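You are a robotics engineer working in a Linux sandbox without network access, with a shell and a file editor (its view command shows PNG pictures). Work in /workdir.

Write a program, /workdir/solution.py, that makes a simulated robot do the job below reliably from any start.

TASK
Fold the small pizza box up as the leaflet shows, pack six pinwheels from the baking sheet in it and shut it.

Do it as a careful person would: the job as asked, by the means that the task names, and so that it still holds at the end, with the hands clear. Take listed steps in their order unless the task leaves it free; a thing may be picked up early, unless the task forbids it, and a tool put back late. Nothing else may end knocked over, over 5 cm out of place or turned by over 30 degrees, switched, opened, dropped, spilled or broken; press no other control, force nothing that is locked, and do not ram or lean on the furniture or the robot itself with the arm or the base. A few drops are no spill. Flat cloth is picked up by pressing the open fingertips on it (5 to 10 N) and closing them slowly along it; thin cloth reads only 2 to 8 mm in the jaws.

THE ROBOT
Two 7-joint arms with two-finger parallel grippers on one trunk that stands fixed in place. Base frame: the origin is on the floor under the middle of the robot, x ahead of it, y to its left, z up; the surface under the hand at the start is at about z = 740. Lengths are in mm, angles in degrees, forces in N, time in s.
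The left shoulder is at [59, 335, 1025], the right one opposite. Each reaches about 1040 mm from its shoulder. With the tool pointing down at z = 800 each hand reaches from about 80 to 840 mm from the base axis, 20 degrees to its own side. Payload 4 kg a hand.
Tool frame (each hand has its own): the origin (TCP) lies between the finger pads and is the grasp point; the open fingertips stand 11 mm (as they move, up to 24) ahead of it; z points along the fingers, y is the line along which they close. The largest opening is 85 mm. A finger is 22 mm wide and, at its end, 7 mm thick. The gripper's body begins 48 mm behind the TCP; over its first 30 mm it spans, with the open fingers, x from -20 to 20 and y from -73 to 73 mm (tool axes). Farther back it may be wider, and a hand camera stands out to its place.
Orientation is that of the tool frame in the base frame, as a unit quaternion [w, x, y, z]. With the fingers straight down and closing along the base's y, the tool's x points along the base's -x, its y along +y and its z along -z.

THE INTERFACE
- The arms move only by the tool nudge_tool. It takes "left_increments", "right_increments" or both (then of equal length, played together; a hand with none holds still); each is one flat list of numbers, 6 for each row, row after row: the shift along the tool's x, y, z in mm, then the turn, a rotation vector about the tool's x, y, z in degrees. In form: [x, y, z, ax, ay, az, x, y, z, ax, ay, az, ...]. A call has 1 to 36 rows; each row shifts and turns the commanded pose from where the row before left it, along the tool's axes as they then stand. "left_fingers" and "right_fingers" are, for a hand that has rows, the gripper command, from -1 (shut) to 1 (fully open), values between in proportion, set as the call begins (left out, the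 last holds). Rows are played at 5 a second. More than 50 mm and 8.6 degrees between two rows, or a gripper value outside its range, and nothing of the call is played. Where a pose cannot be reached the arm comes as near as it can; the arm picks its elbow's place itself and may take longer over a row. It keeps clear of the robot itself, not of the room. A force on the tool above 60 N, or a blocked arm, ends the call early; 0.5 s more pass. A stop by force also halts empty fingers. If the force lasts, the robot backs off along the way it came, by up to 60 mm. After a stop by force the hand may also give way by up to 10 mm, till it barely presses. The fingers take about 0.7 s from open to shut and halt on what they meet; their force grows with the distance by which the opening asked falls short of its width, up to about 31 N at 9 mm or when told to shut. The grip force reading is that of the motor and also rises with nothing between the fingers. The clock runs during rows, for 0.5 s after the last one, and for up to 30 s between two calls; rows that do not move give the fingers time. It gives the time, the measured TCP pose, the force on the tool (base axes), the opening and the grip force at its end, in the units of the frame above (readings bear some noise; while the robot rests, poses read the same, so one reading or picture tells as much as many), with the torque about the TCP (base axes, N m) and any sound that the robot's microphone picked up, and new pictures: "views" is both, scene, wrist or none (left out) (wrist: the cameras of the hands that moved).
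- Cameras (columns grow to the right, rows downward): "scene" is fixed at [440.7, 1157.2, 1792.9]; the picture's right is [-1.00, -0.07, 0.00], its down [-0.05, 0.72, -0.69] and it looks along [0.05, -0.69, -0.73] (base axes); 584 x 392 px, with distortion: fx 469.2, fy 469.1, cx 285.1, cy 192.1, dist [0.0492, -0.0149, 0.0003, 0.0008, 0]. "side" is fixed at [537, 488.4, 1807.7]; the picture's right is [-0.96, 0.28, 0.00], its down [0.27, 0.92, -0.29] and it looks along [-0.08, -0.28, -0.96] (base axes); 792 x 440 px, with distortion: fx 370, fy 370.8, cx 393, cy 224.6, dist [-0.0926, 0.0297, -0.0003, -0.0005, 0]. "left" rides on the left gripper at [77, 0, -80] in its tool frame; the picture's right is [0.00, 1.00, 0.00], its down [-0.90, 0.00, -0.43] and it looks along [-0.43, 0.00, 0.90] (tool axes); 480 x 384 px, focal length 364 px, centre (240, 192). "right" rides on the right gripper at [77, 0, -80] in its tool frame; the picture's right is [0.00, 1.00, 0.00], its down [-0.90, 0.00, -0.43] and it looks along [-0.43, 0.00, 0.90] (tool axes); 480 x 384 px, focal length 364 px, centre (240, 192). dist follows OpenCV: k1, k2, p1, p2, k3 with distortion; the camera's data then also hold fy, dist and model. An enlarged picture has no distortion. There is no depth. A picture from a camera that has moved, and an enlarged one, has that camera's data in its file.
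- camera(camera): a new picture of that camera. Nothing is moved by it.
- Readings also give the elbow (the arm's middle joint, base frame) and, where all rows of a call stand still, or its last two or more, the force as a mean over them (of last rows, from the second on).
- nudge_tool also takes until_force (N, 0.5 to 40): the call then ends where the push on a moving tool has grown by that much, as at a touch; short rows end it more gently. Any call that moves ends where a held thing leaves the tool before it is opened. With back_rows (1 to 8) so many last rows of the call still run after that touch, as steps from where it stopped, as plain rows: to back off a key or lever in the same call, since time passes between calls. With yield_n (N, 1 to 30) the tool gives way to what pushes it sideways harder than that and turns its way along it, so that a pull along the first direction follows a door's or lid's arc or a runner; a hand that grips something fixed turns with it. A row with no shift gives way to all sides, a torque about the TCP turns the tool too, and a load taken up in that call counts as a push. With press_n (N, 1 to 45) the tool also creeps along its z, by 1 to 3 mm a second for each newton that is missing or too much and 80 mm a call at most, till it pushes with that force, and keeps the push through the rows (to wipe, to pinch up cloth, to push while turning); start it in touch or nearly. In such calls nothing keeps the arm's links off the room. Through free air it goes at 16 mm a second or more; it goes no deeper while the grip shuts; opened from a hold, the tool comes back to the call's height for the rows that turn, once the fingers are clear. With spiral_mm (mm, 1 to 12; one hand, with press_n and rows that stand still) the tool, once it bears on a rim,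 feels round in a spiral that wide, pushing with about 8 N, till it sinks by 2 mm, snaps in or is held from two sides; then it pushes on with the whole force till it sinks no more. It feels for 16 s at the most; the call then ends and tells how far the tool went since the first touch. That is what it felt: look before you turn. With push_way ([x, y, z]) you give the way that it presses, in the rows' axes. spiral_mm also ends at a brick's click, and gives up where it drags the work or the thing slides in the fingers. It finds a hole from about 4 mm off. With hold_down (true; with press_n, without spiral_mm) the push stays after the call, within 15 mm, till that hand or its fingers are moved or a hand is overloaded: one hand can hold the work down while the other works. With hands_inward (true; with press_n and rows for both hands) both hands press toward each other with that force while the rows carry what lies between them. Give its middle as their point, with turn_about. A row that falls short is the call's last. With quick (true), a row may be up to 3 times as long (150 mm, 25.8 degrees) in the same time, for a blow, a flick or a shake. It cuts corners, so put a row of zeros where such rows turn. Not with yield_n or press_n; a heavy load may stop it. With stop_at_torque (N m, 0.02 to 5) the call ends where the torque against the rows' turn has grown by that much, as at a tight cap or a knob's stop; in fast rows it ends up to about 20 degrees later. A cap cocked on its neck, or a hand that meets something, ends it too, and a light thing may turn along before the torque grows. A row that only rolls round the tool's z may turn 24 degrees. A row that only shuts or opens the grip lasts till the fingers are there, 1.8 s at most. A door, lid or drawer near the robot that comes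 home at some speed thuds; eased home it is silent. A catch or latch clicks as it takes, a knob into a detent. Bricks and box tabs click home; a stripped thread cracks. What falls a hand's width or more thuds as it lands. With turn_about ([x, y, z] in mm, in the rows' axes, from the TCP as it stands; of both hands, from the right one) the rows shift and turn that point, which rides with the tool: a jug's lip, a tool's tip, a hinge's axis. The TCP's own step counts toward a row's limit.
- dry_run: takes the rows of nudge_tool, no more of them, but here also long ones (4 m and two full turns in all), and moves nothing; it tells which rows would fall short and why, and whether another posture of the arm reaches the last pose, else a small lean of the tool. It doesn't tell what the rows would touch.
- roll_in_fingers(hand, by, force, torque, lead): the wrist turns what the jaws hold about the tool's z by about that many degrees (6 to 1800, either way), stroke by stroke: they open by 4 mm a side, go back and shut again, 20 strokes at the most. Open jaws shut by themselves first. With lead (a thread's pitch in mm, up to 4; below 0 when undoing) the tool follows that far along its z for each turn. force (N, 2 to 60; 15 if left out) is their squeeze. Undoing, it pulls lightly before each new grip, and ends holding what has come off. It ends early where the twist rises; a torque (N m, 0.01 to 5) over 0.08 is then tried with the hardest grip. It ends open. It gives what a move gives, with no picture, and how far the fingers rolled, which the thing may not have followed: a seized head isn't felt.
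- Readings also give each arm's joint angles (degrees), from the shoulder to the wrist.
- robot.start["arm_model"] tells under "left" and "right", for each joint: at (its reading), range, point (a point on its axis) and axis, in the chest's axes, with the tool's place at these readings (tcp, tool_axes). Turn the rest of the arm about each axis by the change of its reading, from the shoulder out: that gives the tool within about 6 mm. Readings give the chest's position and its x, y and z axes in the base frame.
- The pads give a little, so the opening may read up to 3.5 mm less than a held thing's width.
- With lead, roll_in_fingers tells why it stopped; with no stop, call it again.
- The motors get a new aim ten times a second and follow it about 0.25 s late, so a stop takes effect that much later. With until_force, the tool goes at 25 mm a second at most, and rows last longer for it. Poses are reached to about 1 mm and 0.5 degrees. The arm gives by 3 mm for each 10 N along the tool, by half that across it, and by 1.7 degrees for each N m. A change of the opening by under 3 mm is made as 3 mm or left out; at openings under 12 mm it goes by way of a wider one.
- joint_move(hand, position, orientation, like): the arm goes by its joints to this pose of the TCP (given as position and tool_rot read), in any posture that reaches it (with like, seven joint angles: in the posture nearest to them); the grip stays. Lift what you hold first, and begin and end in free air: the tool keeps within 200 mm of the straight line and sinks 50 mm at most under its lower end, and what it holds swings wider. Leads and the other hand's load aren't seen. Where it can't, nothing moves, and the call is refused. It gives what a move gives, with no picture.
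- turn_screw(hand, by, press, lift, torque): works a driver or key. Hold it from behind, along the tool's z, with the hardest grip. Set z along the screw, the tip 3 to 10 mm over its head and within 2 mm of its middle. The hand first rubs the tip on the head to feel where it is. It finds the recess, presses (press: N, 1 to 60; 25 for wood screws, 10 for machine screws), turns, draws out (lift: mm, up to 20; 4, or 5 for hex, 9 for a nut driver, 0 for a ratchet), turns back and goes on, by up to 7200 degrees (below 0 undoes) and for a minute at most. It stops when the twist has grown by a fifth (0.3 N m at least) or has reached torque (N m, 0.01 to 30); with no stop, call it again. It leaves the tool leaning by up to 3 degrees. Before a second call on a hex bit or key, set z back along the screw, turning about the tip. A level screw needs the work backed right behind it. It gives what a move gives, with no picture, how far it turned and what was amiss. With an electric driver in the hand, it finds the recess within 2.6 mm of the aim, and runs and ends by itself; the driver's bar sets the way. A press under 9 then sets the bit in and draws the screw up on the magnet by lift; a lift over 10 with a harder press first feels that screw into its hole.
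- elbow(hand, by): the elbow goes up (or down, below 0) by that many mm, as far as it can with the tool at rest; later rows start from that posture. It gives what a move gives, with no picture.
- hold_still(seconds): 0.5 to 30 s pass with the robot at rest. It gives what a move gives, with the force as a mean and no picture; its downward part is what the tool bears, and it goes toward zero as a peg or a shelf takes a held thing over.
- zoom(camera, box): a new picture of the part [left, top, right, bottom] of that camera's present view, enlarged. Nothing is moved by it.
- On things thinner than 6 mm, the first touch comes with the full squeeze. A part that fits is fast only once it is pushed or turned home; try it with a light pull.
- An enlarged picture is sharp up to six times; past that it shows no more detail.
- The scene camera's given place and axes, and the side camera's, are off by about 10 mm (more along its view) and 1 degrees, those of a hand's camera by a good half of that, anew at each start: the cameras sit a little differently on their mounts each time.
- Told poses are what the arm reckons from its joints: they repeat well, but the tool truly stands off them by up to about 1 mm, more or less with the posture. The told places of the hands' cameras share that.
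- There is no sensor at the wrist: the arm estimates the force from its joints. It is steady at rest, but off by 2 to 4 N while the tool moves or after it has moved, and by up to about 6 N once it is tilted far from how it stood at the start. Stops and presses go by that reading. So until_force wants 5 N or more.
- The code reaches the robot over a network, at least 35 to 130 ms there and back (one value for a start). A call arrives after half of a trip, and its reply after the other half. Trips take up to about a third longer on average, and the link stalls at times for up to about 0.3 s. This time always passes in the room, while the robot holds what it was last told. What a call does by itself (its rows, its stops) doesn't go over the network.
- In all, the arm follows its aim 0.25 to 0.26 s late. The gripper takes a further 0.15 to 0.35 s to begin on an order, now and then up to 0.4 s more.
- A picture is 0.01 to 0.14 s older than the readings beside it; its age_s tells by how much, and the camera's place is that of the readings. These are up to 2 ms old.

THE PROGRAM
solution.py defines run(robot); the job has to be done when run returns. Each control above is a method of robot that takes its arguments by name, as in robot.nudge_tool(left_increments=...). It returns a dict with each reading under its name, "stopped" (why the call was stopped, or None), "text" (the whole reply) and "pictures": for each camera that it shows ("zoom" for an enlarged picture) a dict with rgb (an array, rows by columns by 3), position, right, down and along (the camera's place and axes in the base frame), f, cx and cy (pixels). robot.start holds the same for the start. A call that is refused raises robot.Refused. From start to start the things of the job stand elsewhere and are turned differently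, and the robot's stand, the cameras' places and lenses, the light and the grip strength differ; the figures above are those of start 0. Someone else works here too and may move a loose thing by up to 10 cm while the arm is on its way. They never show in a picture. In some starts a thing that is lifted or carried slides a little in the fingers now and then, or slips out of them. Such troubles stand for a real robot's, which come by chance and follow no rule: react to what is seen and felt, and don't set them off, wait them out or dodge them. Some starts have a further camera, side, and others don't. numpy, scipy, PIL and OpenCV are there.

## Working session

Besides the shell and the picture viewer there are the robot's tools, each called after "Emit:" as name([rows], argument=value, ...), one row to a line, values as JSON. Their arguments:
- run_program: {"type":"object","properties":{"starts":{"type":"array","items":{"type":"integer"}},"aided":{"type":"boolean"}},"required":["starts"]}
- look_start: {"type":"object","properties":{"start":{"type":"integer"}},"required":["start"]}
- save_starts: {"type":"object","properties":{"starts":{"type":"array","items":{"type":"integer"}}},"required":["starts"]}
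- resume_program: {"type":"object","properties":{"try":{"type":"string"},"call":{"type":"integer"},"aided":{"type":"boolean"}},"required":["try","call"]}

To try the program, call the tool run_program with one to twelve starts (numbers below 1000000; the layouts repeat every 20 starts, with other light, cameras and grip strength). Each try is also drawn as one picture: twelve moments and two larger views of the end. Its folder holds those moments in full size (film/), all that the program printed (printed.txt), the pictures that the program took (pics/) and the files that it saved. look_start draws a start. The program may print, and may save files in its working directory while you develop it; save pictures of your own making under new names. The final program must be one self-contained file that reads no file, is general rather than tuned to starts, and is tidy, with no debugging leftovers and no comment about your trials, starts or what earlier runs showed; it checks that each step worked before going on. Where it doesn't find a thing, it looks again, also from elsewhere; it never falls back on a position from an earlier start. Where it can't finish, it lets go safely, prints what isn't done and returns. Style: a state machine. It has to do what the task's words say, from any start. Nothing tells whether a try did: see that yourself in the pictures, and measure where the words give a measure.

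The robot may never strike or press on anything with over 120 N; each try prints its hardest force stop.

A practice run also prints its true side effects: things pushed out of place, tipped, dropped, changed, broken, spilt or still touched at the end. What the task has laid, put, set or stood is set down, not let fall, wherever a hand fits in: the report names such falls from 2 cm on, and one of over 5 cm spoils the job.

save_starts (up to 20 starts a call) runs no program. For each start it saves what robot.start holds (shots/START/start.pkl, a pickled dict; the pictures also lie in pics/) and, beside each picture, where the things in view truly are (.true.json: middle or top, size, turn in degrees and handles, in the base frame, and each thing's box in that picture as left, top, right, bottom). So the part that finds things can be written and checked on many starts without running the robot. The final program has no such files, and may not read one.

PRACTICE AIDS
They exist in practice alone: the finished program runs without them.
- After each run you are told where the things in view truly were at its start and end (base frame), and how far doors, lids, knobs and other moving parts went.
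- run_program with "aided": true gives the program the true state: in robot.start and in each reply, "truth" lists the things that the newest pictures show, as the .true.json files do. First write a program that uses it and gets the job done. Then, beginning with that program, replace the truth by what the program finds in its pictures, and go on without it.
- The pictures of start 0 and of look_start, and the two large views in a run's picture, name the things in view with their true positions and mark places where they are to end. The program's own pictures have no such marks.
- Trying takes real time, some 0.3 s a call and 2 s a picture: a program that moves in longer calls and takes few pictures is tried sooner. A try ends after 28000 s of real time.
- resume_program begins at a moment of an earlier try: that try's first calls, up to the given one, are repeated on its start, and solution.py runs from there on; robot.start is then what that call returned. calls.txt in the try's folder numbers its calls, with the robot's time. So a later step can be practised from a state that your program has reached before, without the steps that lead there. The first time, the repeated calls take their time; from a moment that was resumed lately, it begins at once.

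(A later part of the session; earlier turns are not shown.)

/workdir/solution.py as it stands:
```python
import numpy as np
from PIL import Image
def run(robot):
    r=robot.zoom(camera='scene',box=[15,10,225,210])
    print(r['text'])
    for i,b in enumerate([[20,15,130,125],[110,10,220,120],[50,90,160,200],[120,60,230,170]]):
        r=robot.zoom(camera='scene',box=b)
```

View /tmp/a.png

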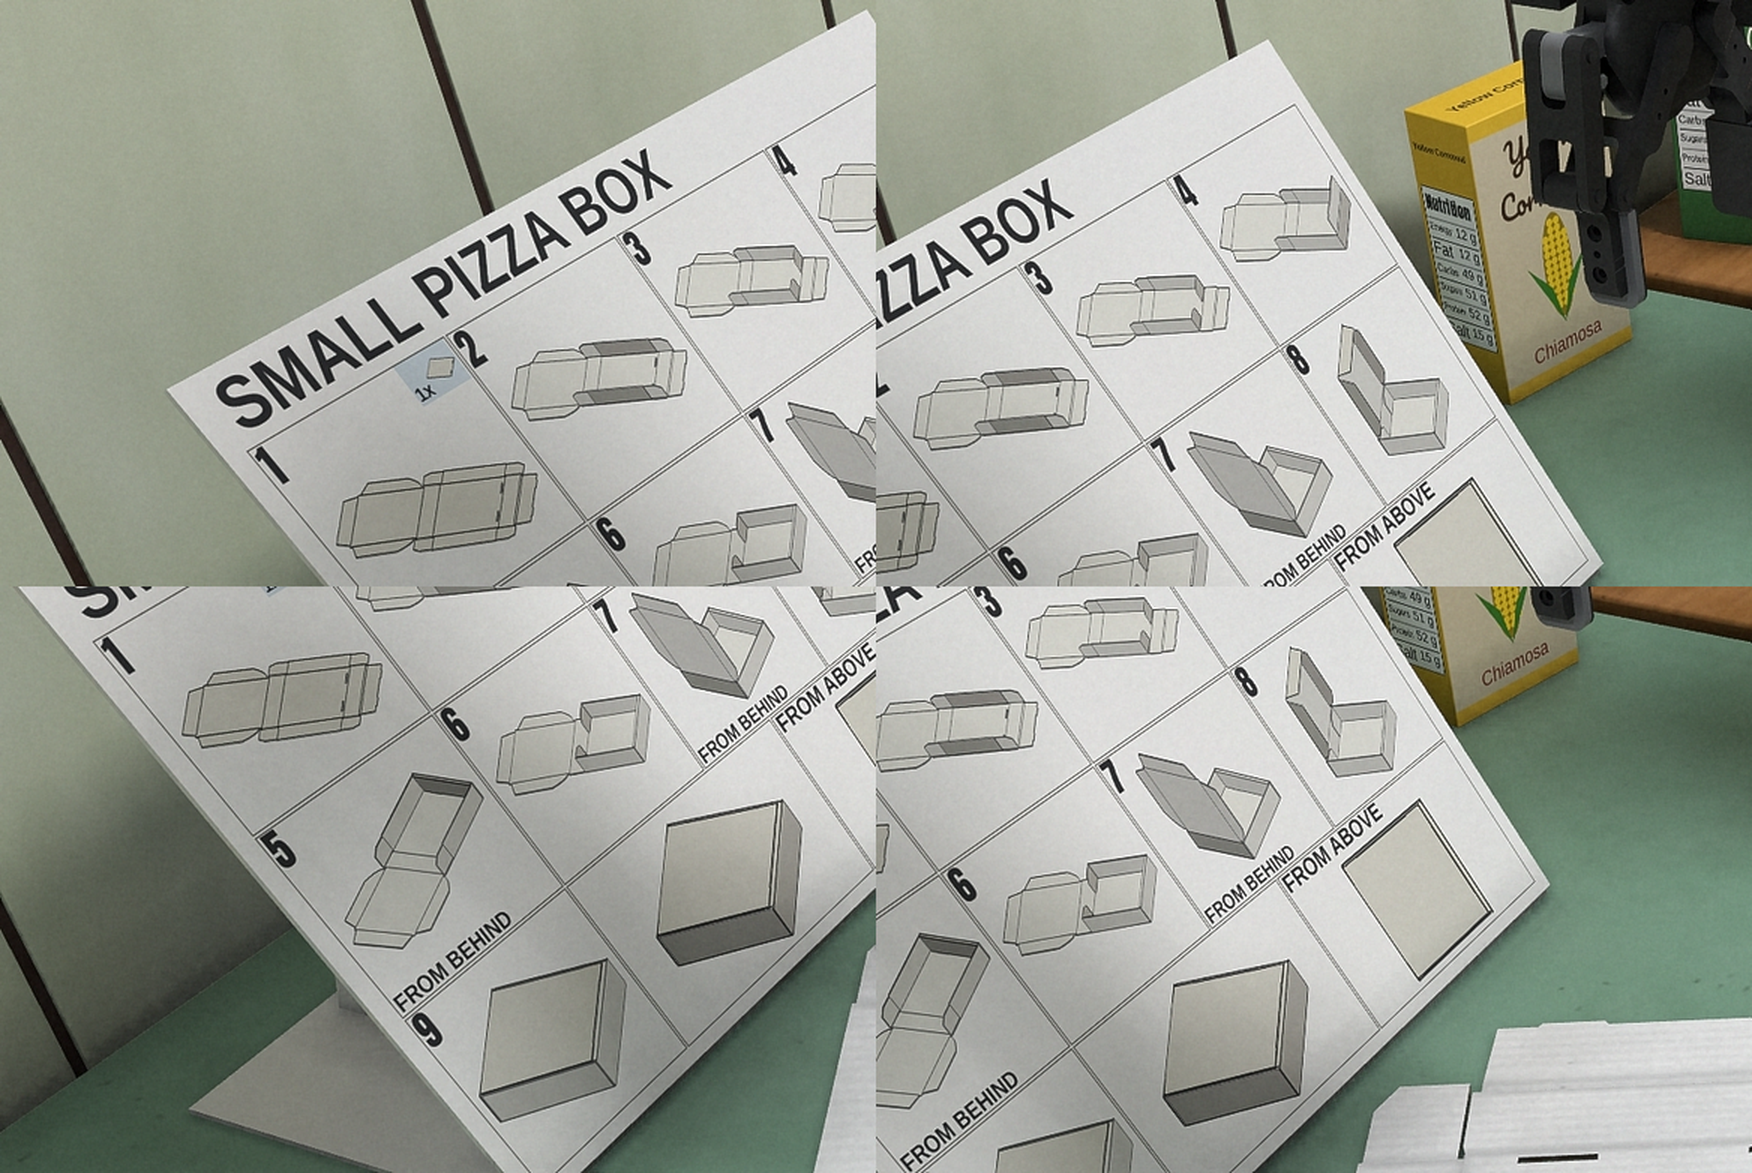

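```bash
mkdir -p /workdir/dev; cd /workdir; cat > dev/lib0.py <<'E'
import numpy as np, math, json
from scipy.spatial.transform import Rotation as Rot, Slerp
def qR(q): return Rot.from_quat([q[1],q[2],q[3],q[0]]).as_matrix()
def Rq(R):
    q=Rot.from_matrix(R).as_quat(); return [float(q[3]),float(q[0]),float(q[1]),float(q[2])]
def rz(a): return Rot.from_euler('z',a,degrees=True).as_matrix()
def ry(a): return Rot.from_euler('y',a,degrees=True).as_matrix()
def rx(a): return Rot.from_euler('x',a,degrees=True).as_matrix()
DOWN=np.diag([-1.,1,-1])
class Bot:
    def __init__(s,robot):
        s.r=robot; s.last=robot.start
        s.cmd={h:s.pose(h) for h in('left','right')}
    def pose(s,h): return np.array(s.last[h+'_position'],float),qR(s.last[h+'_tool_rot'])
    def rows(s,p0,R0,p1,R1,step=40,astep=8):
        n=max(1,int(math.ceil(max(np.linalg.norm(p1-p0)/step,np.degrees(np.linalg.norm(Rot.from_matrix(R0.T@R1).as_rotvec()))/astep))))
        rv=Rot.from_matrix(R0.T@R1).as_rotvec()
        return [(p0+(p1-p0)*k/n,R0@Rot.from_rotvec(rv*k/n).as_matrix()) for k in range(1,n+1)]
    def play(s,paths,**kw):
        n=max(len(p) for p in paths.values())
        for i in range(0,n,36):
            a={}
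            for h,path in paths.items():
                p,R=s.cmd[h]; inc=[]
                for k in range(i,min(n,i+36)):
                    q,S=path[min(k,len(path)-1)]
                    inc+=list(R.T@(q-p))+list(np.degrees(Rot.from_matrix(R.T@S).as_rotvec()))
                    p,R=q,S
                a[h+'_increments']=[float(x) for x in inc]; s.cmd[h]=(p,R)
            k2=dict(kw)
            if i+36<n: k2.pop('views',None)
            s.last=s.r.nudge_tool(**a,**k2)
            if s.last['stopped']:
                print('STOP',s.last['stopped'])
                for h in paths: s.cmd[h]=s.pose(h)
                break
        return s.last
    def go(s,h,p,R=None,step=40,astep=8,**kw):
        p0,R0=s.cmd[h]
        if R is None:R=R0
        return s.play({h:s.rows(p0,R0,np.array(p,float),R,step,astep)},**kw)
    def show(s,h,tag=''):
        p,R=s.pose(h); c,C=s.cmd[h]
        print(tag,h,'t',s.last['time_s'],'p',p,'err',(p-c).round(1),'aerr',np.degrees(Rot.from_matrix(R@C.T).as_rotvec()).round(1),'F',s.last[h+'_force'],'gap',s.last[h+'_finger_gap'],s.last[h+'_finger_force'],'q',s.last[h+'_joint angles'])
E
cat dev/lib0.py > solution.py; cat >> solution.py <<'E'
def run(robot):
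    b=Bot(robot)
    # leaflet
    b.go('left',[520,135,1030],ry(-25)@DOWN,views='wrist'); b.show('left'); print(b.last['text'])
    for bx in [[0,0,240,192],[240,0,480,192],[0,192,240,384],[240,192,480,384],[120,96,360,288]]:
        robot.zoom(camera='left',box=bx)
    # blank from above, camera straight down
    R=rz(28)@ry(25.4)@DOWN
    for k,(y,z) in enumerate([(-40,1080),(230,1080)]):
        c=np.array([487,183,0])+rz(28)@np.array([0,y,z])
        r=b.go('left',c-R@np.array([77,0,-80]),R,views='wrist'); b.show('left')
        print(json.dumps(r['truth']))
        for bx in [[40,0,240,160],[240,0,440,160],[40,150,240,310],[240,150,440,310]]:
            robot.zoom(camera='left',box=bx)
E
```

```text
(no output)
```

Emit:
run_program(starts=[10], aided=true)

```text
start 10: the program ran to its end; ended at 7 s after 16 calls; force stops 0; side effects: none; picture: runs/003_start10/film.png
truly, at the start (base frame, mm): small pizza box middle [487.0, 183.0, 741.0], turned 28.0 degrees; pinwheel middle [350.0, -148.0, 755.0], turned 4.0 degrees; small pizza box inside top [486.0, 184.0, 743.0], turned 28.0 degrees; pinwheel middle [416.0, -294.0, 755.0], turned 69.0 degrees; pinwheel middle [454.0, -189.0, 755.0], turned 15.0 degrees; pinwheel middle [421.0, -116.0, 755.0], turned 122.0 degrees; pinwheel middle [487.0, -262.0, 755.0], turned 125.0 degrees; pinwheel middle [383.0, -221.0, 755.0], turned -152.0 degrees; small pizza box front wall middle [547.0, 72.0, 741.0], turned to -0.0 degrees (shut 90.0, open 0.0); small pizza box wall top middle [560.0, 47.0, 741.0], turned to -0.0 degrees (shut 90.0, open 0.0); small pizza box inner wall middle [573.0, 23.0, 741.0], turned to 0.0 degrees (shut 90.0, open 0.0); baking sheet middle [418.0, -205.0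, 744.0], turned 24.0 degrees; small pizza box left front ear middle [441.0, 13.0, 741.0], turned to -0.0 degrees (shut 90.0, open 0.0); small pizza box right front ear middle [654.0, 128.0, 741.0], turned to -0.0 degrees (shut 90.0, open 0.0); small pizza box left side middle [380.0, 125.0, 741.0], turned to 0.0 degrees (shut 90.0, open 0.0); pizza box leaflet middle [799.0, 135.0, 873.0], turned -87.0 degrees
truly, at the end (base frame, mm): small pizza box middle [487.0, 183.0, 741.0], turned 28.0 degrees; pinwheel middle [350.0, -148.0, 755.0], turned 4.0 degrees; small pizza box inside top [486.0, 184.0, 743.0], turned 28.0 degrees; pinwheel middle [416.0, -294.0, 755.0], turned 69.0 degrees; pinwheel middle [454.0, -189.0, 755.0], turned 15.0 degrees; pinwheel middle [421.0, -116.0, 755.0], turned 122.0 degrees; pinwheel middle [487.0, -262.0, 755.0], turned 125.0 degrees; pinwheel middle [383.0, -221.0, 755.0], turned -152.0 degrees; small pizza box lid middle [369.0, 400.0, 741.0], turned to 0.0 degrees (shut 90.0, open 0.0); small pizza box right lid wing middle [465.0, 456.0, 741.0], turned to 0.0 degrees (shut 90.0, open 0.0); small pizza box back wall middle [427.0, 294.0, 741.0], turned to -0.0 degrees (shut 90.0, open 0.0); small pizza box right back ear middle [533.0, 351.0, 741.0], turned to 0.0 degrees (shut 90.0, open 0.0); small pizza box lid flap middle [314.0, 503.0, 741.0], turned to 0.0 degrees (shut 90.0, open 0.0); small pizza box left lid wing middle [270.0, 350.0, 741.0], turned to 0.0 degrees (shut 90.0, open 0.0); baking sheet middle [418.0, -205.0, 744.0], turned 24.0 degrees; small pizza box left back ear middle [320.0, 236.0, 741.0], turned to 0.0 degrees (shut 90.0, open 0.0)
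truly, parts that move: small pizza box front wall turns from 90 (shut) to 0 (open) degrees: -0 at the start, -0 to -0 on the way, -0 at the end; small pizza box wall top turns from 90 (shut) to 0 (open) degrees: -0 at the start, -0 to -0 on the way, -0 at the end; small pizza box inner wall turns from 90 (shut) to 0 (open) degrees: 0 at the start, 0 to 0 on the way, 0 at the end; small pizza box left front ear turns from 90 (shut) to 0 (open) degrees: -0 at the start, -0 to -0 on the way, -0 at the end; small pizza box right front ear turns from 90 (shut) to 0 (open) degrees: -0 at the start, -0 to -0 on the way, -0 at the end; small pizza box left side turns from 90 (shut) to 0 (open) degrees: 0 at the start, 0 to 0 on the way, 0 at the end; small pizza box right side turns from 90 (shut) to 0 (open) degrees: 0 at the start, 0 to 0 on the way, 0 at the end; small pizza box back wall turns from 90 (shut) to 0 (open) degrees: -0 at the start, -0 to -0 on the way, -0 at the end
], "yaw": 4.0, "tilt": 0, "foot_top_z": [744.0, 767.0]}, {"name": "small pizza box inside", "top": [486.0, 184.0, 743.0], "size": [166.0, 166.0], "yaw": 28.0}, {"name": "pinwheel", "centre": [416.0, -294.0, 755.0], "size": [45.0, 44.0, 23.0], "yaw": 69.0, "tilt": 0, "foot_top_z": [744.0, 767.0]}, {"name": "pinwheel", "centre": [454.0, -189.0, 755.0], "size": [45.0, 44.0, 23.0], "yaw": 15.0, "tilt": 0, "foot_top_z": [744.0, 767.0]}, {"name": "pinwheel", "centre": [421.0, -116.0, 755.0], "size": [45.0, 44.0, 23.0], "yaw": 122.0, "tilt": 0, "foot_top_z": [744.0, 767.0]}, {"name": "pinwheel", "centre": [487.0, -262.0, 755.0], "size": [45.0, 44.0, 23.0], "yaw": 125.0, "tilt": 0, "foot_top_z": [744.0, 767.0]}, {"name": "pinwheel", "centre": [383.0, -221.0, 755.0], "size": [45.0, 44.0, 23.0], "yaw": -152.0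, "tilt": 0, "foot_top_z": [744.0, 767.0]}, {"name": "small pizza box lid", "centre": [369.0, 400.0, 741.0], "moves": "turns", "axis": [0.88, 0.47, 0.0], "pivot": [415.0, 315.0, 741.0], "now": 0.0, "shut_open": [90.0, 0.0]}, {"name": "small pizza box right lid wing", "centre": [465.0, 456.0, 741.0], "handles": [[472.0, 472.0, 741.0]], "moves": "turns", "axis": [0.47, -0.88, 0.0], "pivot": [450.0, 444.0, 741.0], "now": 0.0, "shut_open": [90.0, 0.0]}, {"name": "small pizza box back wall", "centre": [427.0, 294.0, 741.0], "moves": "turns", "axis": [0.88, 0.47, 0.0], "pivot": [438.0, 272.0, 741.0], "now": -0.0, "shut_open": [90.0, 0.0]}, {"name": "small pizza box right back ear", "centre": [533.0, 351.0, 741.0], "handles": [[520.0, 367.0, 741.0]], "moves": "turns", "axis": [0.88, 0.47, 0.0], "pivot": [547.0, 327.0, 741.0], "now": 0.0, "shut_open": [90.0, 0.0]}, {"name": "small pizza box lid flap", "centre": [314.0, 503.0, 741.0], "handles": [[308.0, 514.0, 741.0]], "moves": "turns", "axis": [0.88, 0.47, 0.0], "pivot": [323.0, 485.0, 741.0], "now": 0.0, "shut_open": [90.0, 0.0]}, {"name": "small pizza box left lid wing", "centre": [270.0, 350.0, 741.0], "handles": [[252.0, 354.0, 741.0]], "moves": "turns", "axis": [-0.47, 0.88, 0.0], "pivot": [288.0, 357.0, 741.0], "now": 0.0, "shut_open": [90.0, 0.0]}, {"name": "baking sheet", "centre": [418.0, -205.0, 744.0], "size": [170.0, 260.0, 8.0], "yaw": 24.0, "tilt": 0, "foot_top_z": [740.0, 748.0]}, {"name": "small pizza box left back ear", "centre": [320.0, 236.0, 741.0], "handles": [[319.0, 259.0, 741.0]], "moves": "turns", "axis": [0.88, 0.47, 0.0], "pivot": [333.0, 211.0, 741.0], "now": 0.0, "shut_open": [90.0, 0.0]}]
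```

```bash
cd /workdir; cat > dev/m.py <<'E'
#!/usr/bin/env python3
# montage: m.py out cols scale files...
import sys
from PIL import Image, ImageDraw
out,cols,sc=sys.argv[1],int(sys.argv[2]),float(sys.argv[3])
fs=sys.argv[4:]
ims=[Image.open(f).convert('RGB') for f in fs]
w=max(i.size[0] for i in ims);h=max(i.size[1] for i in ims)
w2,h2=int(w*sc),int(h*sc)
W=Image.new('RGB',(w2*cols,h2*((len(ims)+cols-1)//cols)))
for j,im in enumerate(ims):
    im=im.resize((int(im.size[0]*sc),int(im.size[1]*sc)),Image.LANCZOS)
    ImageDraw.Draw(im).text((3,3),fs[j].split('/')[-1][:-4],fill=(255,0,0))
    W.paste(im,((j%cols)*w2,(j//cols)*h2))
W.save(out)
E
chmod +x dev/m.py; ls runs/003_start10/pics | grep png | tr '\n' ' '; head -c 1800 runs/003_start10/printed.txt; dev/m.py /tmp/a.png 3 1.2 runs/003_start10/pics/00[1-6]*.png; dev/m.py /tmp/b.png 4 1 runs/003_start10/pics/00[7-9]*.png runs/003_start10/pics/01*.png
```

```text
000_left.png 000_right.png 000_scene.png 000_side.png 001_left.png 002_zoom.png 003_zoom.png 004_zoom.png 005_zoom.png 006_zoom.png 007_left.png 008_zoom.png 009_zoom.png 010_zoom.png 011_zoom.png 012_left.png 014_zoom.png 015_zoom.png 016_zoom.png 017_zoom.png  left t 1.4 p [ 520.2  136.  1030.1] err [0.2 1.  0.1] aerr [-0.2 -0.2 -0.2] F [1.0, 0.2, -0.1] gap 85.2 0.1 q [11.3, 14.3, -23.7, 100.1, 26.2, 47.9, 132.1]
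time_s: 1.4
left_position: [520.2, 136.0, 1030.1]
left_tool_rot: [0.218, 0.001, 0.976, -0.002]
left_force: [1.0, 0.2, -0.1]
left_torque: [0.13, 0.24, -0.24]
left_finger_gap: 85.2
left_finger_force: 0.1
left_joint angles: [11.3, 14.3, -23.7, 100.1, 26.2, 47.9, 132.1]
left_elbow: [160.8, 316.1, 1433.0]
right_position: [457.9, -293.1, 1025.8]
right_tool_rot: [0.0, 0.001, 1.0, 0.0]
right_force: [1.6, -0.3, -0.5]
right_torque: [0.04, 0.2, -0.07]
right_finger_gap: 85.2
right_finger_force: 0.0
right_joint angles: [-43.9, 39.1, -86.4, 92.7, 39.1, 85.6, 134.9]
right_elbow: [239.9, -519.0, 1354.9]
left joints allow a turn about the tool's z of: [80.0, -360.0]
chest position: [0.2, 0.1, 1024.9]
chest axes: [[1.0, 0.0, -0.0001], [0.0, 1.0, 0.0], [0.0001, 0.0, 1.0]]
 left t 3.9 p [536.5 164.4 974.7] err [-0.4  0.2 -0. ] aerr [-0.1  0.1  0.2] F [1.6, 1.6, -0.2] gap 85.2 0.1 q [-0.1, 46.9, -23.0, 57.4, -1.7, 96.0, 133.2]
[{"name": "small pizza box", "centre": [487.0, 183.0, 741.0], "size": [193.0, 203.0, 3.0], "yaw": 28.0, "tilt": 0, "foot_top_z": [740.0, 743.0]}, {"name": "pinwheel", "centre": [350.0, -148.0, 755.0], "size": [45.0, 44.0, 23.0], "yaw": 4.0, "tilt": 0, "foot_top_z": [744.0, 767.0]}, {"name": "small pizza box inside", "top": [486.0, 184.0, 743.0], "size": [166.0, 166.0], "yaw": 28.0}, {"name": "pinwheel", "centre": [416.0, -294.0, 755.0], "size": [45.0, 44.0, 23.0], "yaw": 69.0, "tilt": 0, "foot_top_z": [744.0, 767.0]}, {"name": "pinwheel", "centre": [454.0, -189.0, 755.0], "size": [45.0, 44.0, 23.0], "yaw": 15.0, "tilt": 0, "foot_top_z": [744.0, 767.0]}, {"name": "pinwheel", "centre": [421.0, -116.0, 755.0], "size"
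```

View /tmp/a.png

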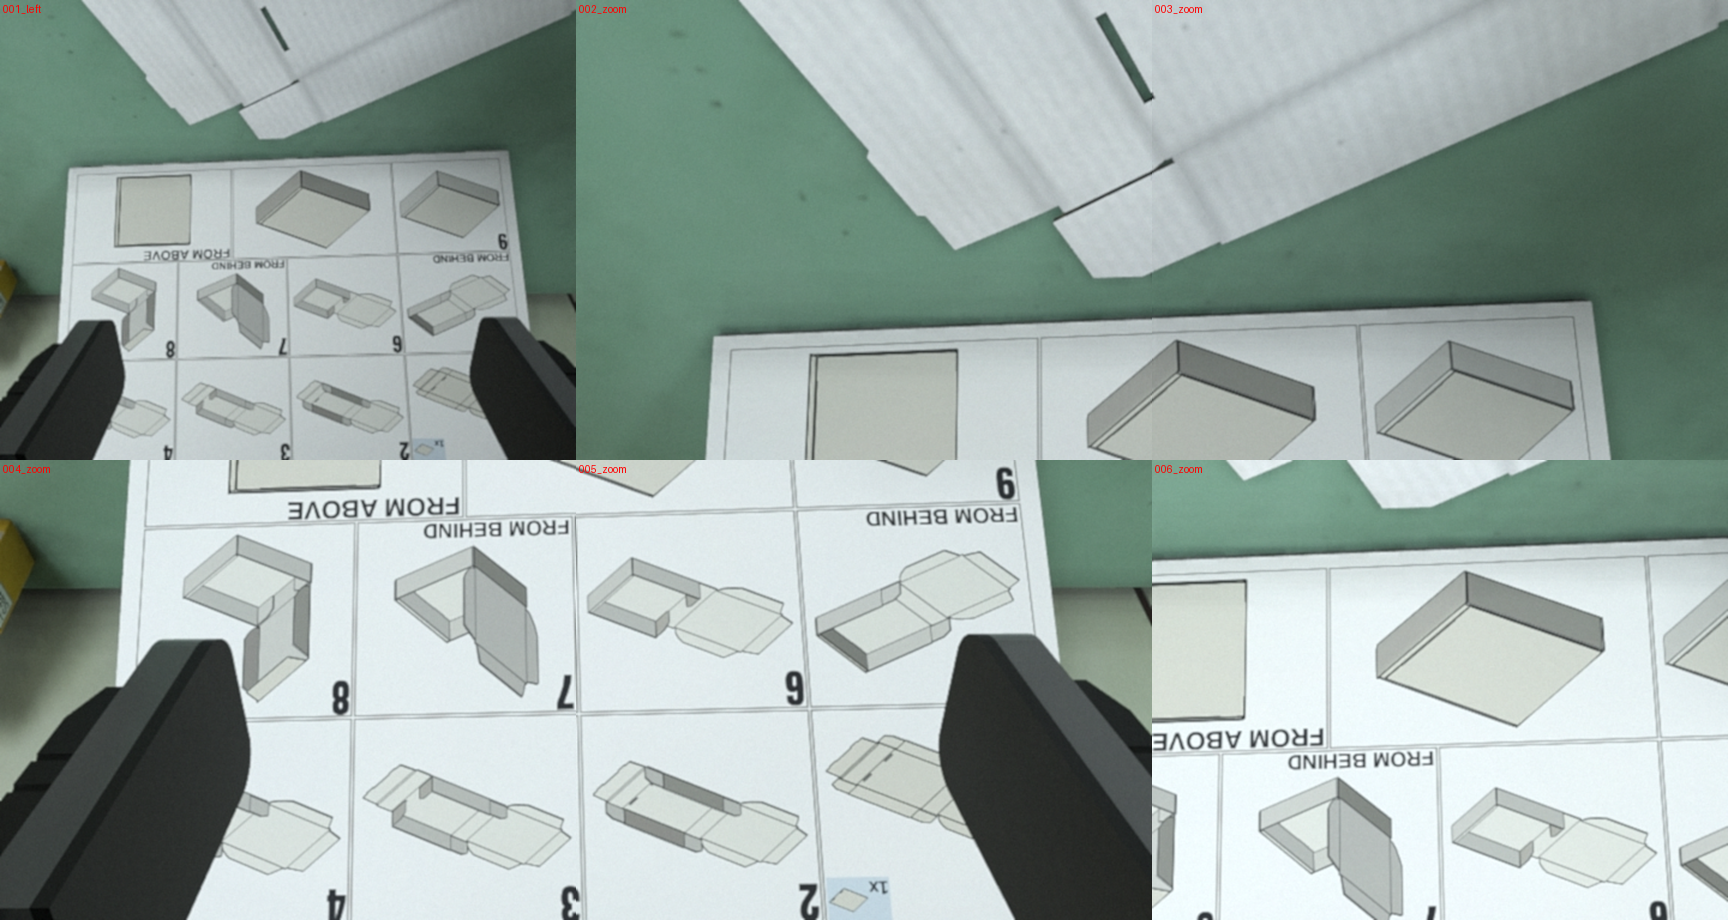

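View /tmp/b.png

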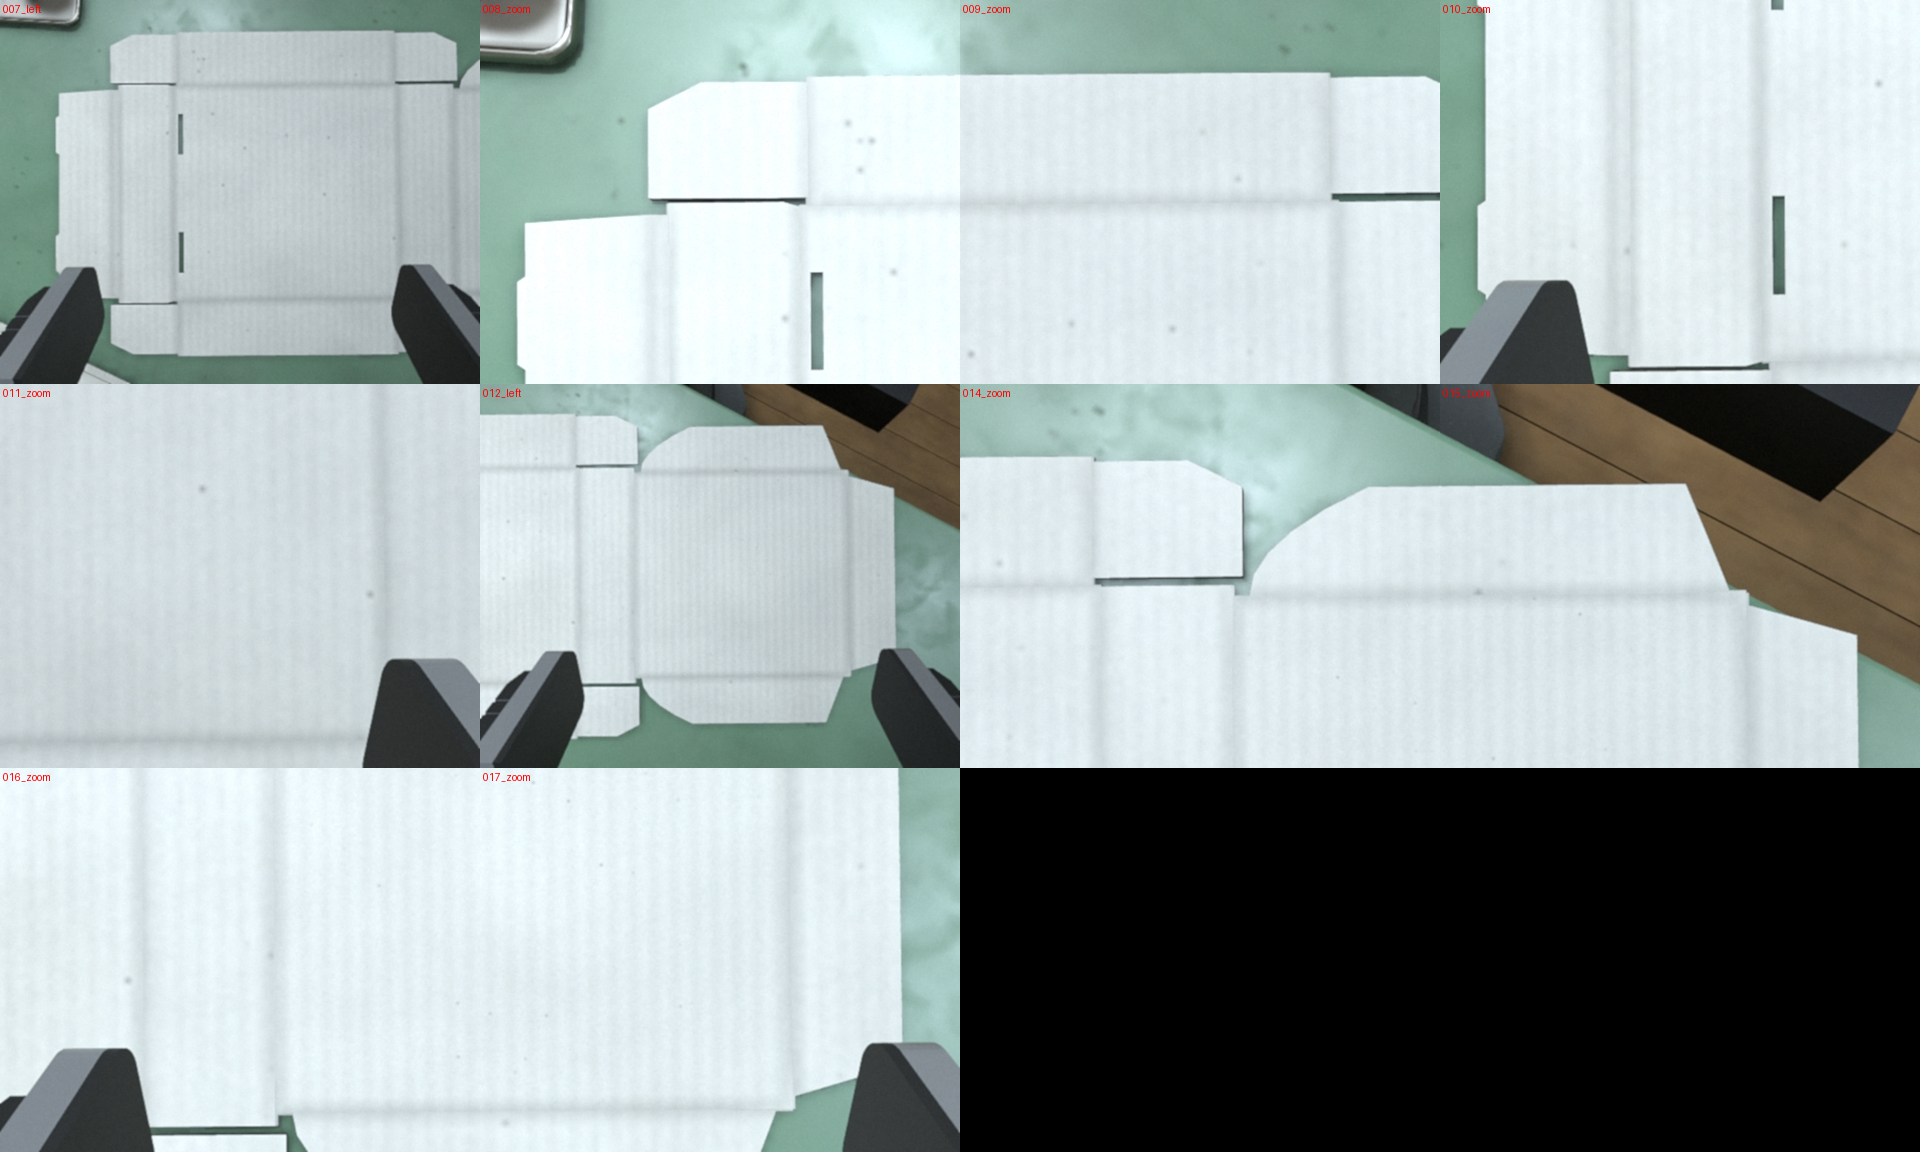

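```bash
cd /workdir; cat > dev/rect.py <<'E'
import numpy as np, json, cv2, sys
from PIL import Image
def load(f):
    c=json.load(open(f[:-4]+'.json')); c['rgb']=np.array(Image.open(f).convert('RGB')); return c
def proj(c,P):
    d=P-np.array(c['position']); x=d@np.array(c['right']); y=d@np.array(c['down']); z=d@np.array(c['along'])
    x=x/z;y=y/z
    if c.get('dist') is not None:
        k1,k2,p1,p2,k3=c['dist']; r2=x*x+y*y; g=1+k1*r2+k2*r2*r2+k3*r2**3
        x,y=x*g+2*p1*x*y+p2*(r2+2*x*x), y*g+p1*(r2+2*y*y)+2*p2*x*y
    return np.stack([c['cx']+c['f']*x,c['cy']+c.get('fy',c['f'])*y],-1)
def rect(c,o,yaw,ur,vr,s,z=743):
    a=np.radians(yaw); U=np.array([np.cos(a),np.sin(a),0]);V=np.array([-np.sin(a),np.cos(a),0])
    u=np.arange(ur[0],ur[1],1/s);v=np.arange(vr[0],vr[1],1/s)
    P=np.array([o[0],o[1],z])+u[:,None,None]*U+v[None,:,None]*V
    m=(proj(c,P)-0.5).astype(np.float32)
    return cv2.remap(c['rgb'],m[...,0],m[...,1],cv2.INTER_CUBIC)
E
python3 - <<'E'
import sys; sys.path.insert(0,'dev')
from rect import *
s=3
A=rect(load('runs/003_start10/pics/007_left.png'),(487,183),28.4,(-160,160),(-220,400),s)
B=rect(load('runs/003_start10/pics/012_left.png'),(487,183),28.4,(-160,160),(-220,400),s)
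A[:,(220+90)*s:]=B[:,(220+90)*s:]
for v in range(-200,400,50):
    cv2.line(A,((v+220)*s,0),((v+220)*s,959),(255,0,0),1); cv2.putText(A,str(v),((v+220)*s+2,12),0,.45,(255,255,0))
for u in range(-150,160,50):
    cv2.line(A,(0,(u+160)*s),(1859,(u+160)*s),(255,0,0),1); cv2.putText(A,str(u),(2,(u+160)*s-2),0,.45,(255,255,0))
Image.fromarray(A).save('/tmp/a.png')
import glob,collections
D=collections.defaultdict(list)
for i in range(20):
    for f in glob.glob(f'shots/{i}/pics/*.true.json'):
        T={t['name']:t for t in json.load(open(f))['things']}
        if 'small pizza box' not in T: continue
        b=T['small pizza box']; a=np.radians(b['yaw']); R=np.array([[np.cos(a),np.sin(a),0],[-np.sin(a),np.cos(a),0],[0,0,1]])
        for n,t in T.items():
            if 'pivot' in t:
                D[n].append(np.r_[R@(np.array(t['pivot'])-b['centre']),R@(np.array(t['centre'])-b['centre']),R@(np.array(t.get('handles',[b['centre']])[0])-b['centre'])])
for n,v in D.items(): print(n,len(v),np.mean(v,0).round(1)[[0,1,3,4,6,7]])
E
grep -o 'left t.*' runs/003_start10/printed.txt
```

```text
small pizza box right side 76 [ 9.650e+01 -1.000e-01  1.213e+02 -1.000e-01  0.000e+00  0.000e+00]
small pizza box front wall 80 [ 0.000e+00 -1.016e+02 -1.000e-01 -1.263e+02  0.000e+00  0.000e+00]
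small pizza box right front ear 76 [ 121.8  -98.2  121.  -127.4  116.8 -150.2]
small pizza box wall top 80 [ 0.000e+00 -1.507e+02 -1.000e-01 -1.542e+02  0.000e+00  0.000e+00]
small pizza box inner wall 64 [-1.000e-01 -1.573e+02 -1.000e-01 -1.815e+02 -2.000e-01 -1.976e+02]
small pizza box back wall 24 [  0.2 101.3   0.3 126.3   0.    0. ]
small pizza box right back ear 32 [121.8  98.2 121.1 125.4 116.9 146.4]
small pizza box left side 28 [-9.65e+01  0.00e+00 -1.21e+02 -1.00e-01  0.00e+00  0.00e+00]
small pizza box left front ear 48 [-121.9  -98.2 -121.  -127.4 -111.2 -150.2]
small pizza box left back ear 4 [-120.9   98.7 -119.6  126.8 -109.9  147.7]
small pizza box right lid wing 4 [ 92.7 246.9 111.8 250.3 125.2 260.8]
left t 1.4 p [ 520.2  136.  1030.1] err [0.2 1.  0.1] aerr [-0.2 -0.2 -0.2] F [1.0, 0.2, -0.1] gap 85.2 0.1 q [11.3, 14.3, -23.7, 100.1, 26.2, 47.9, 132.1]
left t 3.9 p [536.5 164.4 974.7] err [-0.4  0.2 -0. ] aerr [-0.1  0.1  0.2] F [1.6, 1.6, -0.2] gap 85.2 0.1 q [-0.1, 46.9, -23.0, 57.4, -1.7, 96.0, 133.2]
left t 6.8 p [409.8 402.7 974. ] err [-0.3  0.1 -0.7] aerr [ 0.  -0.   0.1] F [2.2, 0.2, 0.7] gap 85.2 0.0 q [-29.7, 30.9, -21.2, 86.7, 2.6, 88.4, 160.3]
```

View /tmp/a.png

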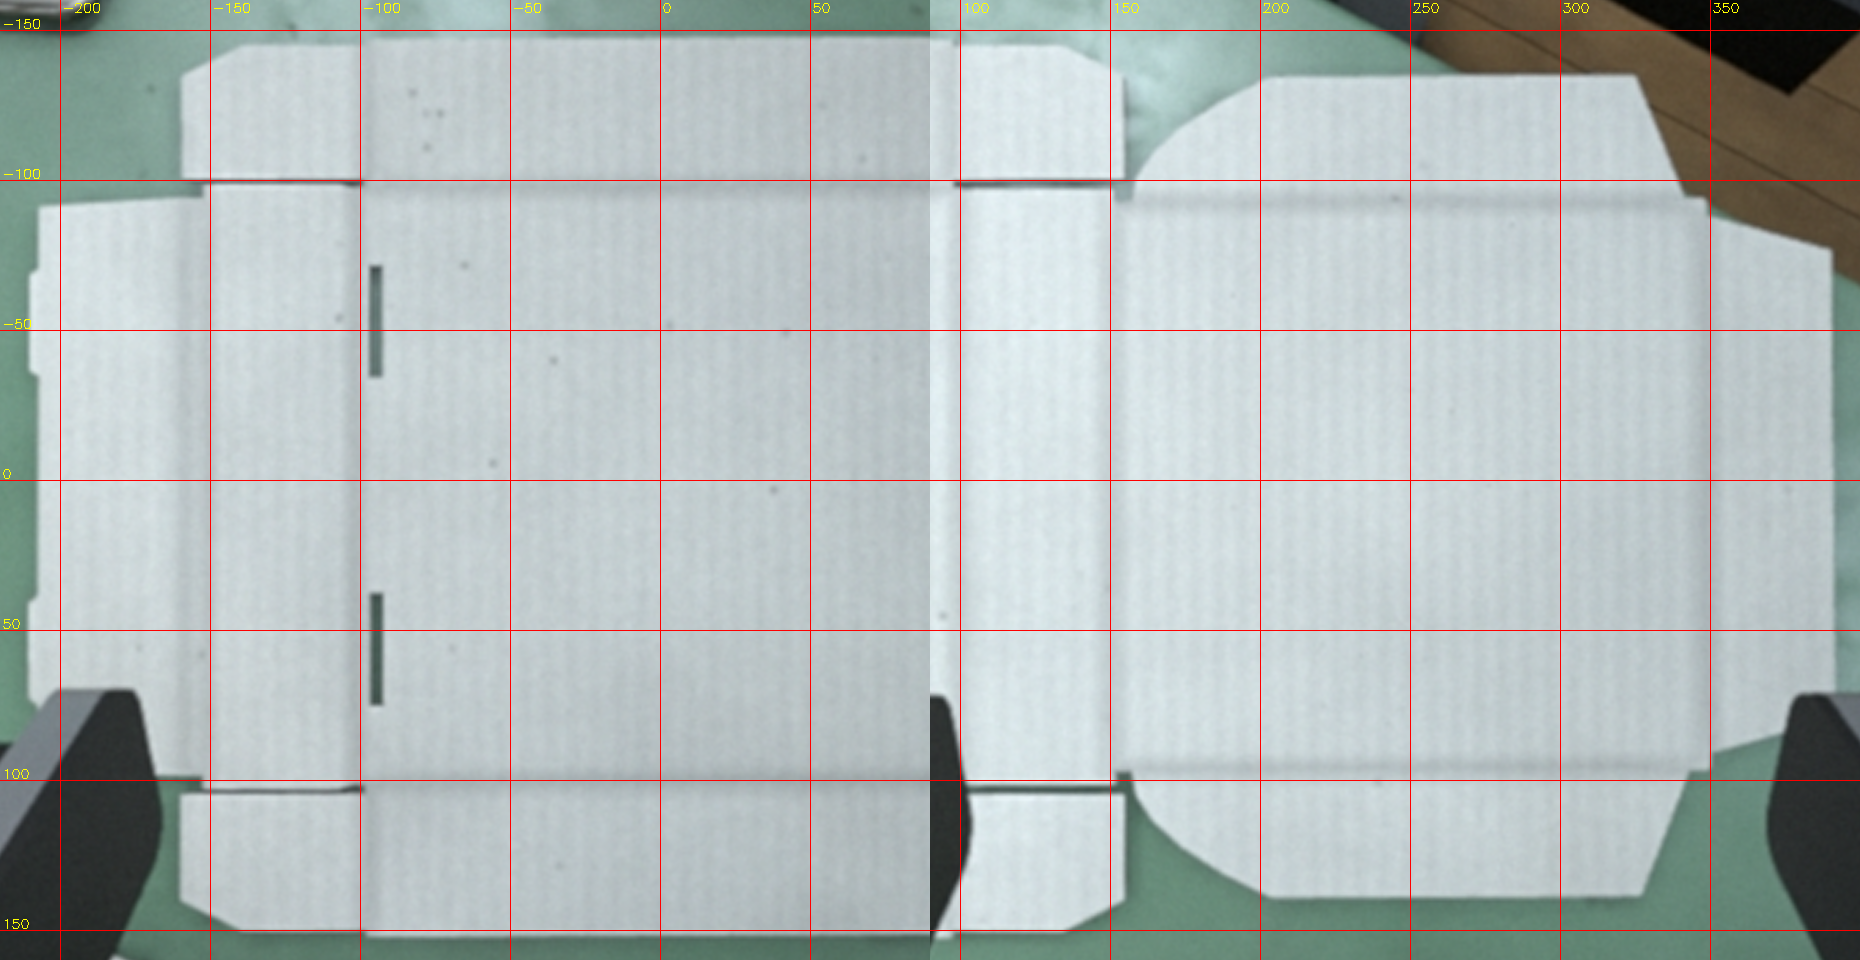

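```bash
cd /workdir; cat >> dev/lib0.py <<'E'
import builtins
_LOG=open('log.txt','w')
def print(*a):
    builtins.print(*a,file=_LOG); _LOG.flush()
SH={'left side':'LS','right side':'RS','left front ear':'LFE','right front ear':'RFE','left back ear':'LBE','right back ear':'RBE','front wall':'FW','wall top':'WT','inner wall':'IW','back wall':'BW','lid':'LID','left lid wing':'LW','right lid wing':'RW','lid flap':'FL'}
def truth(r):
    t=r.get('truth') or []
    if isinstance(t,dict): t=t['things']
    return {x['name']:x for x in t}
def tr(r):
    T=truth(r); s=''
    b=T.get('small pizza box')
    if b: s+='box %s %s t%s '%(b['centre'],b['yaw'],b['tilt'])
    for n,k in SH.items():
        x=T.get('small pizza box '+n)
        if x and abs(x['now'])>0.4: s+='%s=%g '%(k,x['now'])
    return s
def sh(b,h,tag=''):
    p,R=b.pose(h); c,C=b.cmd[h]
    print(tag,h[0],'p',p,'e',(p-c).round(1),'F',b.last[h+'_force'],'g',b.last[h+'_finger_gap'],'|',tr(b.last))
E
cat dev/lib0.py > solution.py; cat >> solution.py <<'E'
def run(robot):
    b=Bot(robot)
    B=truth(robot.start)['small pizza box']; o=np.array(B['centre'][:2]+[740.]); RB=rz(B['yaw'])
    W=lambda u,v,z:o+RB@np.array([u,v,z])
    def tip(h,P,R=None,**kw):
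        if R is None:R=b.cmd[h][1]
        return b.go(h,P-R[:,2]*24,R,**kw)
    RL=RB@DOWN
    tip('left',W(-155,40,200),RL,left_fingers=-1); sh(b,'left')
    robot.zoom(camera='scene',box=[100,0,400,200])
    tip('left',W(-158,40,15)); sh(b,'left')
    tip('left',W(-158,40,-10),step=2,until_force=5); sh(b,'left','touch'); print(b.last['text'])
    b.last=robot.hold_still(seconds=1); sh(b,'left','still')
    for k in range(3):
        b.go('left',b.cmd['left'][0]-[0,0,1]); sh(b,'left','down1')
    b.go('left',b.cmd['left'][0]); sh(b,'left','zero')
    for k in range(7):
        b.go('left',b.cmd['left'][0]+[0,0,1]); sh(b,'left','up1')
    RR=RB@rx(25)@rz(90)@DOWN
    tip('right',W(30,-50,150),RR,right_fingers=-1); b.show('right')
    tip('right',W(30,-50,15)); sh(b,'right')
    tip('right',W(30,-50,-10),step=2,until_force=15,views='scene'); sh(b,'right','touch')
    b.go('right',b.cmd['right'][0]-[0,0,3]); sh(b,'right','down')
    z=b.cmd['left'][0][2]-24-740
    print('z',z)
    tip('left',W(-160,40,z))
    for k in range(8):
        tip('left',W(-159+k*.7,40,z)); sh(b,'left','in %.1f'%(-159+k*.7+11))
    sh(b,'right')
    robot.zoom(camera='scene',box=[150,50,350,200])
E
```

```text
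(no output)
```

Emit:
run_program(starts=[7], aided=true)

```text
start 7: the program ran to its end; ended at 34 s after 30 calls; force stops 0; side effects: pizzabox is still touched; picture: runs/004_start7/film.png
truly, at the start (base frame, mm): small pizza box middle [453.0, 176.0, 741.0], turned 0.0 degrees; pinwheel middle [374.0, -187.0, 755.0], turned 144.0 degrees; small pizza box inside top [453.0, 178.0, 743.0], turned 0.0 degrees; pinwheel middle [408.0, -294.0, 755.0], turned 133.0 degrees; pinwheel middle [480.0, -151.0, 755.0], turned -162.0 degrees; pinwheel middle [444.0, -222.0, 755.0], turned -23.0 degrees; pinwheel middle [338.0, -259.0, 755.0], turned -109.0 degrees; pinwheel middle [410.0, -116.0, 755.0], turned -106.0 degrees; small pizza box right front ear middle [574.0, 48.0, 741.0], turned to -0.0 degrees (shut 90.0, open 0.0); small pizza box right side middle [575.0, 176.0, 741.0], turned to 0.0 degrees (shut 90.0, open 0.0); small pizza box front wall middle [453.0, 50.0, 741.0], turned to -0.0 degrees (shut 90.0, open 0.0); small pizza box wall top middle [452.0, 22.0, 741.0], turned to -0.0 degrees (shut 90.0, open 0.0); small pizza box inner wall middle [452.0, -5.0, 741.0], turned to 0.0 degrees (shut 90.0, open 0.0); pizza box leaflet middle [775.0, 113.0, 873.0], turned -94.0 degrees; baking sheet middle [409.0, -205.0, 744.0], turned 153.0 degrees; box of yellow cornmeal middle [835.0, -330.0, 825.0], turned -100.0 degrees
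truly, at the end (base frame, mm): small pizza box middle [453.0, 177.0, 741.0], turned 0.0 degrees; pinwheel middle [374.0, -187.0, 755.0], turned 144.0 degrees; small pizza box inside top [453.0, 178.0, 743.0], turned 0.0 degrees; pinwheel middle [408.0, -294.0, 755.0], turned 133.0 degrees; pinwheel middle [480.0, -151.0, 755.0], turned -162.0 degrees; pinwheel middle [444.0, -222.0, 755.0], turned -23.0 degrees; pinwheel middle [338.0, -259.0, 755.0], turned -109.0 degrees; pinwheel middle [410.0, -116.0, 755.0], turned -106.0 degrees; small pizza box front wall middle [453.0, 50.0, 742.0], turned to 0.0 degrees (shut 90.0, open 0.0); small pizza box left side middle [332.0, 177.0, 742.0], turned to 0.0 degrees (shut 90.0, open 0.0); small pizza box wall top middle [453.0, 23.0, 742.0], turned to -0.0 degrees (shut 90.0, open 0.0); small pizza box left back ear middle [333.0, 303.0, 742.0], turned to 0.0 degrees (shut 90.0, open 0.0); small pizza box right front ear middle [574.0, 49.0, 742.0], turned to 0.0 degrees (shut 90.0, open 0.0); small pizza box inner wall middle [452.0, -5.0, 742.0], turned to -0.0 degrees (shut 90.0, open 0.0); small pizza box right side middle [575.0, 176.0, 742.0], turned to 0.0 degrees (shut 90.0, open 0.0); small pizza box left front ear middle [332.0, 50.0, 742.0], turned to 0.0 degrees (shut 90.0, open 0.0)
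truly, parts that move: small pizza box right front ear turns from 90 (shut) to 0 (open) degrees: -0 at the start, -0 to -0 on the way, 0 at the end; small pizza box right side turns from 90 (shut) to 0 (open) degrees: 0 at the start, 0 to 0 on the way, 0 at the end; small pizza box front wall turns from 90 (shut) to 0 (open) degrees: -0 at the start, -0 to -0 on the way, 0 at the end; small pizza box wall top turns from 90 (shut) to 0 (open) degrees: -0 at the start, -0 to -0 on the way, -0 at the end; small pizza box inner wall turns from 90 (shut) to 0 (open) degrees: 0 at the start, 0 to 0 on the way, -0 at the end; small pizza box left side turns from 90 (shut) to 0 (open) degrees: 0 at the start, 0 to 0 on the way, 0 at the end; small pizza box left back ear turns from 90 (shut) to 0 (open) degrees: 0 at the start, 0 to 0 on the way, 0 at the end; small pizza box left front ear turns from 90 (shut) to 0 (open) degrees: -0 at the start, -0 to -0 on the way, 0 at the end
```

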